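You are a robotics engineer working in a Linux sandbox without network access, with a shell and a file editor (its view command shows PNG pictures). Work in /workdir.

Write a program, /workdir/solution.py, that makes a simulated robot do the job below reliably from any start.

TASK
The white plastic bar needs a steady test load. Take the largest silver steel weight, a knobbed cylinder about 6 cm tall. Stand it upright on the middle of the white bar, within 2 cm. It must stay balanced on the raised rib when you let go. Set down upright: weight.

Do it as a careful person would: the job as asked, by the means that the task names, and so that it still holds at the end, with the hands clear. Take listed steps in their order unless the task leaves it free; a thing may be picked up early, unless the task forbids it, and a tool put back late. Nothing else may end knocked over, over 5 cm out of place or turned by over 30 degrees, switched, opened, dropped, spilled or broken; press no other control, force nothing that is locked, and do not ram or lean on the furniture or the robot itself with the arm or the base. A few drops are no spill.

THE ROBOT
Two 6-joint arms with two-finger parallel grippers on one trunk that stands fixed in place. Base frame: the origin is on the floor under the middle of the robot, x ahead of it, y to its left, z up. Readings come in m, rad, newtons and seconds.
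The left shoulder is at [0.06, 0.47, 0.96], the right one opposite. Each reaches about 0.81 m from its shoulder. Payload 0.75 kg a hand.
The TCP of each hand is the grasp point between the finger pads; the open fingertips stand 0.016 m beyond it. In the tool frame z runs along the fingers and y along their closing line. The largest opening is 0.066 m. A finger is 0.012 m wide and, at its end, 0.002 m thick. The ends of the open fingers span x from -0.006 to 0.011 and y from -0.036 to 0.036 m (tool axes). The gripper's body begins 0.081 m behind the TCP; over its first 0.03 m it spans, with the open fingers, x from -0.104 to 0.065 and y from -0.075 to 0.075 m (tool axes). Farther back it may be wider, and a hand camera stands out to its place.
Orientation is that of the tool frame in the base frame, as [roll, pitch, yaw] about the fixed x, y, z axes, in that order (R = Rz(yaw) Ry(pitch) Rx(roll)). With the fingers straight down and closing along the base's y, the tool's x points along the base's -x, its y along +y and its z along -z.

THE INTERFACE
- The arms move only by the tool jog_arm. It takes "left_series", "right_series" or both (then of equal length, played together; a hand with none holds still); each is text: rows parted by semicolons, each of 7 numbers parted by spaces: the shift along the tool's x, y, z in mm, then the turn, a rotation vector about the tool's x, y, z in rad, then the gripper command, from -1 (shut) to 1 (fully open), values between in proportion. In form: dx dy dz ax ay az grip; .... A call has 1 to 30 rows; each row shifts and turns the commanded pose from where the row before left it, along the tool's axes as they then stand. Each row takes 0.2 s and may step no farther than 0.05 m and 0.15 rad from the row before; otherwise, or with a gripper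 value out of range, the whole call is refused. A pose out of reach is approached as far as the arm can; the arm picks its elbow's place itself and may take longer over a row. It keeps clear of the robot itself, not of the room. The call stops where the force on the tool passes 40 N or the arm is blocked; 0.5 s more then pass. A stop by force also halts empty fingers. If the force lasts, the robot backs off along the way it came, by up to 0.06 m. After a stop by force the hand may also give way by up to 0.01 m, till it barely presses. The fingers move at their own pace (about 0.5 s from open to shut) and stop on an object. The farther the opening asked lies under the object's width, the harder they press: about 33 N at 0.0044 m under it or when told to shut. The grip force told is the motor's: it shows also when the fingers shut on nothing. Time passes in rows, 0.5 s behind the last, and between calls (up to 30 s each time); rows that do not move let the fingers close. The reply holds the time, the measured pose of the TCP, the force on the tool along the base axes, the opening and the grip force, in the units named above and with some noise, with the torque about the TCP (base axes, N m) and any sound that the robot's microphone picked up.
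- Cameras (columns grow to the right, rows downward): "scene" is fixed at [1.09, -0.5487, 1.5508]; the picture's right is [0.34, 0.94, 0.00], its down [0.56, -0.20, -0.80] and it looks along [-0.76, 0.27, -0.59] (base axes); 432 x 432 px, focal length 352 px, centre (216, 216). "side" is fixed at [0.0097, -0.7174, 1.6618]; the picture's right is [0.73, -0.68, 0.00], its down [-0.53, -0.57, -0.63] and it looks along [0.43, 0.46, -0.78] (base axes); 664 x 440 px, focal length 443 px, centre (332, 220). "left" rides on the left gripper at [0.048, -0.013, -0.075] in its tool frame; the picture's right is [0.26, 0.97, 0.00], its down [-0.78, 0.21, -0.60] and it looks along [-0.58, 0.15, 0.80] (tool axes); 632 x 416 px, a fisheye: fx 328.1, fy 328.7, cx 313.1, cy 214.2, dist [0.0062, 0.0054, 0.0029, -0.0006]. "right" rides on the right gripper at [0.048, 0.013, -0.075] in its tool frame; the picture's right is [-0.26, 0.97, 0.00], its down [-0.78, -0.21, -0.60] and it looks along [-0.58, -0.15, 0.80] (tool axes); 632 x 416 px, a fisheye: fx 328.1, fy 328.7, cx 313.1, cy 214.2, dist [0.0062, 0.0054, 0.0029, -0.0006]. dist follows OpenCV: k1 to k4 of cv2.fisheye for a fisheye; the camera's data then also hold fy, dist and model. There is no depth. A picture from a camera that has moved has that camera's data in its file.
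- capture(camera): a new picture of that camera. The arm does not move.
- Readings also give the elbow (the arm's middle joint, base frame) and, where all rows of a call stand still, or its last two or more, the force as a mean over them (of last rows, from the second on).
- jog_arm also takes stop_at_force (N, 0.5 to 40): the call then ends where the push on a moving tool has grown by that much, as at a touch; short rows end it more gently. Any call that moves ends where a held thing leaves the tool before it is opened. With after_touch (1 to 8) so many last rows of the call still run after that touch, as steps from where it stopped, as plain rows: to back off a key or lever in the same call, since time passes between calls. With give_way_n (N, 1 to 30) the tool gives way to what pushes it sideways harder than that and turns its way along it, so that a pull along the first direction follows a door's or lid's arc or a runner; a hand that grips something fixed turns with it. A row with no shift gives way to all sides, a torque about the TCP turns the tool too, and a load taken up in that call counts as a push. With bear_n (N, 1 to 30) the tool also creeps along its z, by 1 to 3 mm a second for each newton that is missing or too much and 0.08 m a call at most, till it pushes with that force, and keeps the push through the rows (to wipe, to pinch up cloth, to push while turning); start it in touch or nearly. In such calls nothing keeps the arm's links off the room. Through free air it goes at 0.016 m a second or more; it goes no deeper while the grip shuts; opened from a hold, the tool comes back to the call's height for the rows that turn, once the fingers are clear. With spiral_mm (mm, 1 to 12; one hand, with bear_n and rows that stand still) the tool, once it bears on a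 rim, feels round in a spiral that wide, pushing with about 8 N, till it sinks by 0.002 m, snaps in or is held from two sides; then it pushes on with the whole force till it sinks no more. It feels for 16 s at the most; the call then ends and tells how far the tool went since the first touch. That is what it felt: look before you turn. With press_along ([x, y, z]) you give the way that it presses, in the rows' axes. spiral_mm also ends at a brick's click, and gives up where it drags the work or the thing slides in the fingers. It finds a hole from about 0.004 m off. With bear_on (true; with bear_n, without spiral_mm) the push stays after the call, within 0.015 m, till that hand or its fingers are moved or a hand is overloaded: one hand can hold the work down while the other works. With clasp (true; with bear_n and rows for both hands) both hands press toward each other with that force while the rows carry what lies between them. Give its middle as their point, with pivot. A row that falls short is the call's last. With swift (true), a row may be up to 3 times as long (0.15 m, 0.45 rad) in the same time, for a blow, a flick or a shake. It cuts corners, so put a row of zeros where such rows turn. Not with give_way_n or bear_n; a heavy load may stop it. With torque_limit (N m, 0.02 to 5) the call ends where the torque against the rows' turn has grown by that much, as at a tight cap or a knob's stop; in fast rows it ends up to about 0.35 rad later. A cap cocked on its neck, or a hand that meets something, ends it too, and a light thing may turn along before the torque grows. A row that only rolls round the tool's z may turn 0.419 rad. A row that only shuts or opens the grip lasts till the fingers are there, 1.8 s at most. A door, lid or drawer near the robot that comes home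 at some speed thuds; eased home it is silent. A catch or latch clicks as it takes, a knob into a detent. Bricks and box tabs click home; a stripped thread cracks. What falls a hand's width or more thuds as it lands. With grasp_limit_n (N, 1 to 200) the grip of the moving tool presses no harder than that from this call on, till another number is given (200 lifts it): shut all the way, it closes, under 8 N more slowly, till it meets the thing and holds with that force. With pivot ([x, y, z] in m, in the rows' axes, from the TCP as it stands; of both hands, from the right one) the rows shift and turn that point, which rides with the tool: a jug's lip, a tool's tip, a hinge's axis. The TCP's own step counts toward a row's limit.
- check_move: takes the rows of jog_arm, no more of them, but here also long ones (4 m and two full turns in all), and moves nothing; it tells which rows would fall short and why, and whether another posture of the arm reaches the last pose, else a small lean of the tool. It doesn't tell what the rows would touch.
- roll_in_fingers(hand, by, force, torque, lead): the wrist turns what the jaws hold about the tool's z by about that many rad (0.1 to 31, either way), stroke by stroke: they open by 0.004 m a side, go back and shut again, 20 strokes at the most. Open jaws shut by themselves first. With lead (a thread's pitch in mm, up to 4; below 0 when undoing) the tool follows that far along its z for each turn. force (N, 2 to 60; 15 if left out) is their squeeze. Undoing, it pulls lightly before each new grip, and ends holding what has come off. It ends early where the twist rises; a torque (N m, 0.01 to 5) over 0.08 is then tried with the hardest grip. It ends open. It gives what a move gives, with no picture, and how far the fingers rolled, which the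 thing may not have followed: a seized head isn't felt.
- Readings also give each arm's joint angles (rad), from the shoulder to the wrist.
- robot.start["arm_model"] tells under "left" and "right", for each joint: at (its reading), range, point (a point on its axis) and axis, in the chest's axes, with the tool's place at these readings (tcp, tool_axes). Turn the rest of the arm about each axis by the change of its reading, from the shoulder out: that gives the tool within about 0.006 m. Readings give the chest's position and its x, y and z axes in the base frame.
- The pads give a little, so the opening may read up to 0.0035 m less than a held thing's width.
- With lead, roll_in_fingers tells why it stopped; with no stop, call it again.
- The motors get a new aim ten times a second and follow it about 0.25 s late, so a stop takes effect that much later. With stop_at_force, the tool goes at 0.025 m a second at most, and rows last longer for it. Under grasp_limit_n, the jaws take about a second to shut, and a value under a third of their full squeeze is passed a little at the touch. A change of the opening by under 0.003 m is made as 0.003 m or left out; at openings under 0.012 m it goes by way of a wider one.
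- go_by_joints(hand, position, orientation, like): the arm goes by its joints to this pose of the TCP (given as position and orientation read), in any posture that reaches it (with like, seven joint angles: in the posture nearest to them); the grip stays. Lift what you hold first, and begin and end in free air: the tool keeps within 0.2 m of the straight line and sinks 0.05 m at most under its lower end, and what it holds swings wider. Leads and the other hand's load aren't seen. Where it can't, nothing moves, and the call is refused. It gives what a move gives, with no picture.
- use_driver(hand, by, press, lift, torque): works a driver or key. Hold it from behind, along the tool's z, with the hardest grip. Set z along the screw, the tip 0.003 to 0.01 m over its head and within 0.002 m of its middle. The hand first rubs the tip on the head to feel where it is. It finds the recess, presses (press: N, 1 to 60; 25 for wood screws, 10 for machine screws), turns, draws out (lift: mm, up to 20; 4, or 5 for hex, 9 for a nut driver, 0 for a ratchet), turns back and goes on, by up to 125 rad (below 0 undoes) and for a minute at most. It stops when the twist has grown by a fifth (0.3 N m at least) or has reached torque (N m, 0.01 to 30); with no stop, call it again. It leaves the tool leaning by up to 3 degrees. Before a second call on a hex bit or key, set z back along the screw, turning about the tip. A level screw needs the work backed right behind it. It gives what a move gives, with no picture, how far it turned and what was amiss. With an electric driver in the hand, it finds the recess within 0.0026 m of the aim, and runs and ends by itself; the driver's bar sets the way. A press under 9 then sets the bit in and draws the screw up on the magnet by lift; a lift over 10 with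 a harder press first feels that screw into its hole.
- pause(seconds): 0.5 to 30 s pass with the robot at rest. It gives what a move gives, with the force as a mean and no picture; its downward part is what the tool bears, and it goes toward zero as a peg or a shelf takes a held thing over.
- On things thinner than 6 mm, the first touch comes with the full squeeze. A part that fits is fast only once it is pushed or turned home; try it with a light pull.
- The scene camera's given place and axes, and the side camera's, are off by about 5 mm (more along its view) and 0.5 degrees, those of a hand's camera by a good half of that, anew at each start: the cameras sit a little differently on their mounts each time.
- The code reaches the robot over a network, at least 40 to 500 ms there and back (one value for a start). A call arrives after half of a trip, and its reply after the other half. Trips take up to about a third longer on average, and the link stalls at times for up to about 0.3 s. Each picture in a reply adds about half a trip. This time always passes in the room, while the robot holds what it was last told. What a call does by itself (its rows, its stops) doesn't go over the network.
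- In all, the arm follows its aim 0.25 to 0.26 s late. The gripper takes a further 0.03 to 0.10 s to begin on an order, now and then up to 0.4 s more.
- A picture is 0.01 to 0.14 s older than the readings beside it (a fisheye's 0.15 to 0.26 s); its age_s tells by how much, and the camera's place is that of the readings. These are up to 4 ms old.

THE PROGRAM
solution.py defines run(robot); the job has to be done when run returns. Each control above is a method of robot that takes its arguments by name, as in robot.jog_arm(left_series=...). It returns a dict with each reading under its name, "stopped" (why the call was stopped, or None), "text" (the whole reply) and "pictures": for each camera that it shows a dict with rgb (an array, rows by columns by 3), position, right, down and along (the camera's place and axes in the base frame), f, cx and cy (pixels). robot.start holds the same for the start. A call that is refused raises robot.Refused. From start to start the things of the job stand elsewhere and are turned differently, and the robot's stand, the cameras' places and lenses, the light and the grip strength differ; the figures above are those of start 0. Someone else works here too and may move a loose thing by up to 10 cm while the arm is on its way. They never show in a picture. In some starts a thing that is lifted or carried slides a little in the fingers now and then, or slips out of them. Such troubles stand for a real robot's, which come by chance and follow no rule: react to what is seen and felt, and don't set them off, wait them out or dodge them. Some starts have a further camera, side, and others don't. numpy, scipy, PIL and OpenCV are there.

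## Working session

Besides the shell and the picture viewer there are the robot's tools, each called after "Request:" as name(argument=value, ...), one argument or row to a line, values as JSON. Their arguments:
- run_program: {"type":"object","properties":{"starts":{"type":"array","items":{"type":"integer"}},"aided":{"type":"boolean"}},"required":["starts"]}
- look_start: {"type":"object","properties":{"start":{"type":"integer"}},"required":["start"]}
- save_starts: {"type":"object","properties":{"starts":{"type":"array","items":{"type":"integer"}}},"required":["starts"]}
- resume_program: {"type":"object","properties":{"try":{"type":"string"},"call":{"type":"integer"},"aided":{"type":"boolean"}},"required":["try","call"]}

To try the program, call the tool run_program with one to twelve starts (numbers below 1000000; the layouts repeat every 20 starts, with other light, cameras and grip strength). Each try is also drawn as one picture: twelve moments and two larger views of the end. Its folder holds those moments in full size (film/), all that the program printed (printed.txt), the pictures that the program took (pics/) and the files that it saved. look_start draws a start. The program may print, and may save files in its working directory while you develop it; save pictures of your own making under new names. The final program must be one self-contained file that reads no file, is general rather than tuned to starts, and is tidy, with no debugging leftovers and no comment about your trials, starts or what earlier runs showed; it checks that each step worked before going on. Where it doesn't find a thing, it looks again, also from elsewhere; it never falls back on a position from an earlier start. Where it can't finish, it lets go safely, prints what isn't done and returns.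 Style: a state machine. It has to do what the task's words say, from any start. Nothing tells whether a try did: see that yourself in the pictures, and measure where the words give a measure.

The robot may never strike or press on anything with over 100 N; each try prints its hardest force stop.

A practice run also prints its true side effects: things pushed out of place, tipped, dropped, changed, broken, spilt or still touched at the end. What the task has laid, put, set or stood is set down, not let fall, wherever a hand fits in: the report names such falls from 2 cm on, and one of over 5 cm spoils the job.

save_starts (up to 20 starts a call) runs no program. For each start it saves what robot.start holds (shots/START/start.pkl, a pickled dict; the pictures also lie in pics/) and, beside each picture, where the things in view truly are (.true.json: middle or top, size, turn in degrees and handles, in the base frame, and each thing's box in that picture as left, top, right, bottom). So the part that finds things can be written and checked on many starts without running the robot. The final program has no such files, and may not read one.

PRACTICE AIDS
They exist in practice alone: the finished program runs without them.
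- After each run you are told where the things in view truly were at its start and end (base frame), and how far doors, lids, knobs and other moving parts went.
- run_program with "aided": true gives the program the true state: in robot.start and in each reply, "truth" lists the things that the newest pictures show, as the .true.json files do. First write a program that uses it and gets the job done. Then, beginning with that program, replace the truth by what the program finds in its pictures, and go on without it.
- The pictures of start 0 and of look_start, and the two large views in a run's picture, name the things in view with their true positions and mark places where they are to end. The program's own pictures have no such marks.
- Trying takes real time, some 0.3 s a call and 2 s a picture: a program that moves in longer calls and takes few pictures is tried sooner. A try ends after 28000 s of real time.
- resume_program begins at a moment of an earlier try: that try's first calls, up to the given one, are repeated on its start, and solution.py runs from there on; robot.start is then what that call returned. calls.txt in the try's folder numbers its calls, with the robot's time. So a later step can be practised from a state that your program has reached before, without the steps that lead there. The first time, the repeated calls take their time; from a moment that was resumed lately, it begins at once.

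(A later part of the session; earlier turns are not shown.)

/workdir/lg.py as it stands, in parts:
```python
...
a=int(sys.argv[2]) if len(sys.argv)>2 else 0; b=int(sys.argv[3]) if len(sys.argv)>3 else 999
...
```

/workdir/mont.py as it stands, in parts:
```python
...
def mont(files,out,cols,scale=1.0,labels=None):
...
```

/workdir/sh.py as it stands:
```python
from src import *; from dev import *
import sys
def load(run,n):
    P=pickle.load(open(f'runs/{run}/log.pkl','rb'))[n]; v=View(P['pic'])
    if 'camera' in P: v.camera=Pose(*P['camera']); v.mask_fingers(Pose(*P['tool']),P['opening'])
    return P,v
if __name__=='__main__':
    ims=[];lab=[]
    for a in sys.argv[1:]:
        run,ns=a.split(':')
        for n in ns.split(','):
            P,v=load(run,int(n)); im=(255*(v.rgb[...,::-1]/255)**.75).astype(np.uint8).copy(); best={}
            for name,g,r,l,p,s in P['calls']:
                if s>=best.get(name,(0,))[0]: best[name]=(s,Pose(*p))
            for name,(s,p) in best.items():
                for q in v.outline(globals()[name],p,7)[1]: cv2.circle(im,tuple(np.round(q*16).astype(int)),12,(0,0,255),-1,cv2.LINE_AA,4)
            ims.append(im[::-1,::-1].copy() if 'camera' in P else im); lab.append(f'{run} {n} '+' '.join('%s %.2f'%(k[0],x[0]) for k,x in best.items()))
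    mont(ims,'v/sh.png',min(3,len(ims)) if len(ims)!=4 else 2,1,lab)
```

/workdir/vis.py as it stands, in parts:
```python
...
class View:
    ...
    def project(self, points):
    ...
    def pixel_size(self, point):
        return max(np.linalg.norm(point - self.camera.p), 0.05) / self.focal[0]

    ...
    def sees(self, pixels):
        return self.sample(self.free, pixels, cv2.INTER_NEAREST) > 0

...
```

Request:
resume_program(
  try="012_start103",
  call=81,
)

```text
start 103: the program ran to its end; ended at 168 s after 5 calls; force stops 0; side effects: none; picture: runs/013_start103/film.png
truly, at the start (base frame, m): 500 g test weight middle [0.43, -0.12, 0.831], turned -90.0 degrees; white bar middle [0.45, 0.08, 0.818], turned -90.0 degrees; meter switch middle [0.563, -0.267, 0.857], turned to 60.0 degrees (shut 0.0, open 60.0); log button middle [0.537, -0.335, 0.852], slid to -0.0 (shut 0.0, open 0.004); tare button middle [0.575, -0.313, 0.852], slid to -0.0 (shut 0.0, open 0.004); plus jog button middle [0.542, 0.273, 0.856], slid to -0.0 (shut 0.0, open 0.004); clear button middle [0.575, -0.357, 0.852], slid to -0.0 (shut 0.0, open 0.004); rubber tip middle [0.695, -0.175, 0.937], turned -90.0 degrees; unit dial middle [0.563, -0.403, 0.857], turned to -40.0 degrees (shut -40.0, open 40.0); stop knob middle [0.593, 0.249, 0.879], slid to 0.0 (shut 0.0, open 0.008); minus jog button middle [0.542, 0.313, 0.856], slid to -0.0 (shut 0.0, open 0.004); sweep button middle [0.542, 0.357, 0.856], slid to -0.0 (shut 0.0, open 0.004); touch probe middle [0.695, -0.175, 0.872], turned -90.0 degrees
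truly, at the end (base frame, m): 500 g test weight middle [0.45, 0.08, 0.868], turned -61.0 degrees; white bar middle [0.45, 0.08, 0.818], turned -90.0 degrees; go button middle [0.542, 0.437, 0.856], slid to -0.0 (shut 0.0, open 0.004); home button middle [0.542, 0.397, 0.856], slid to -0.0 (shut 0.0, open 0.004); sweep button middle [0.542, 0.357, 0.856], slid to -0.0 (shut 0.0, open 0.004); drive switch middle [0.589, 0.433, 0.861], turned to 60.0 degrees (shut 0.0, open 60.0); meter switch middle [0.563, -0.267, 0.857], turned to 60.0 degrees (shut 0.0, open 60.0); minus jog button middle [0.542, 0.313, 0.856], slid to -0.0 (shut 0.0, open 0.004); speed dial middle [0.589, 0.373, 0.861], turned to 40.0 degrees (shut -40.0, open 40.0); log button middle [0.537, -0.335, 0.852], slid to -0.0 (shut 0.0, open 0.004); thin bar middle [0.55, 0.585, 0.818], turned -87.0 degrees; plus jog button middle [0.542, 0.273, 0.856], slid to -0.0 (shut 0.0, open 0.004); tare button middle [0.575, -0.313, 0.852], slid to -0.0 (shut 0.0, open 0.004); clear button middle [0.575, -0.357, 0.852], slid to -0.0 (shut 0.0, open 0.004); unit dial middle [0.563, -0.403, 0.857], turned to -40.0 degrees (shut -40.0, open 40.0); stop knob middle [0.593, 0.249, 0.879], slid to 0.0 (shut 0.0, open 0.008)
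truly, parts that move: meter switch turns from 0 (shut) to 60 (open) degrees: 60 at the start, 60 to 60 on the way, 60 at the end; log button slides from 0 (shut) to 4 (open) mm: -0 at the start, -0 to -0 on the way, -0 at the end; tare button slides from 0 (shut) to 4 (open) mm: -0 at the start, -0 to -0 on the way, -0 at the end; plus jog button slides from 0 (shut) to 4 (open) mm: -0 at the start, -0 to -0 on the way, -0 at the end; clear button slides from 0 (shut) to 4 (open) mm: -0 at the start, -0 to -0 on the way, -0 at the end; unit dial turns from -40 (shut) to 40 (open) degrees: -40 at the start, -40 to -40 on the way, -40 at the end; stop knob slides from 0 (shut) to 8 (open) mm: 0 at the start, 0 to 0 on the way, 0 at the end; minus jog button slides from 0 (shut) to 4 (open) mm: -0 at the start, -0 to -0 on the way, -0 at the end
[0.4468, 0.0153, 0.9991] [2.939, 0.873, -2.162] [0.787, 0.464, 0.0, 1.365, -2.473, -0.583, 2.426] 159.5
clock: 163.8
left_position: [0.3587, 0.4698, 1.0766]
left_orientation: [-3.126, -0.007, 3.138]
left_contact_force: [0.2, 0.1, 0.1]
left_ft_torque: [0.01, -0.01, 0.06]
left_grip_width: 0.0659
left_grip_force: 0.0
left_joint angles: [-0.01, -0.194, 0.0, 1.73, 0.016, 1.614, -0.016]
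left_elbow: [0.06, 0.4699, 1.2661]
right_position: [0.3313, -0.1982, 1.0638]
right_orientation: [3.14, -0.042, -2.363]
right_contact_force: [-0.4, -0.2, -7.3]
right_ft_torque: [0.21, -0.3, -0.01]
right_grip_width: 0.0659
right_grip_force: 0.0
right_joint angles: [0.785, 0.112, 0.0, 1.419, 0.002, 1.655, 0.005]
right_elbow: [0.126, -0.404, 1.2511]
chest position: [-0.0001, 0.0, 0.9599]
chest axes: [[1.0, 0.0, 0.0], [0.0, 1.0, 0.0], [0.0, 0.0, 1.0]]
[0.3313, -0.1983, 1.0644] [3.14, -0.042, -2.363] [0.785, 0.112, 0.0, 1.417, 0.003, 1.655, 0.005] 165.1
[0.3043, -0.226, 1.0692] [3.138, -0.037, -2.363] [0.784, -0.023, 0.0, 1.569, 0.003, 1.632, 0.003] 166.4
[0.3282, -0.2013, 1.0738] [3.138, -0.014, -2.363] [0.785, 0.079, 0.0, 1.428, 0.003, 1.649, 0.005] 167.7
right hand would fall short: row 2 (row 2: joint 6 at its end (1 is at the shoulder); short by 0.001 m and 0.14 rad; no clear posture reaches the last pose from here; it does with the tool turned by [0.192, 0.175, 0.0] rad about the base axes)
```

```bash
cd /workdir && export OMP_NUM_THREADS=1; python3 lg.py 012_start107 24 34 | cut -c1-170 | grep -v seek; python3 - <<'E'
from sh import *
L=pickle.load(open('runs/012_start107/log.pkl','rb')); print([(i,P['cam']) for i,P in enumerate(L)][12:])
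ims=[];lab=[]
for n in range(14,len(L)):
    P,v=load('012_start107',n); q=v.project(np.array([0.436,-0.107,0.819]))
    if not v.sees(q[None])[0]: continue
    h=int(0.07/v.pixel_size(np.array([0.436,-0.107,0.819])))
    im=cv2.getRectSubPix((255*(v.rgb[...,::-1]/255)**.75).astype(np.uint8),(2*h,2*h),tuple(map(float,q)))
    ims.append(cv2.resize(im,(200,200),interpolation=cv2.INTER_CUBIC)); lab.append(f"{n} {P['cam']}")
mont(ims,'v/a.png',6,1,lab)
E
```

```text
24 STATE approach -> State.GRASP
25 grip 0.0 -> 0.0372 33.2 | p12c22 W.62~1 h[1,0,0]
26 STATE grasp -> State.CARRY
27 r [0.474,-0.075,0.854] miss[-6,-5,-36] lead[6,6,32] rot[-2,2,0] F[-2,-2,-16]
28 !! stopped in row 4 (right hand): the held thing left the tool; the commanded pose is now the measured one
29 r [0.477,-0.071,0.903] miss[3,4,13] lead[0,0,0] rot[-1,1,0] F[1,2,-0]
30 STATE carry -> None
31 r [0.474,-0.073,0.915] miss[-3,-2,-18] lead[3,2,18] rot[-1,1,0] F[-3,-2,-8]
32 grip 0.066 -> 0.0661 0.0
33 r [0.473,-0.073,0.939] miss[-1,-1,-2] lead[4,2,18] rot[-1,1,0] F[-2,-2,-10]
[(12, 'right'), (13, 'scene'), (14, 'side'), (15, 'left'), (16, 'right'), (17, 'scene'), (18, 'side'), (19, 'left'), (20, 'right'), (21, 'scene'), (22, 'side'), (23, 'left'), (24, 'right'), (25, 'scene'), (26, 'side'), (27, 'left'), (28, 'right'), (29, 'scene'), (30, 'side'), (31, 'left'), (32, 'right')]
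```

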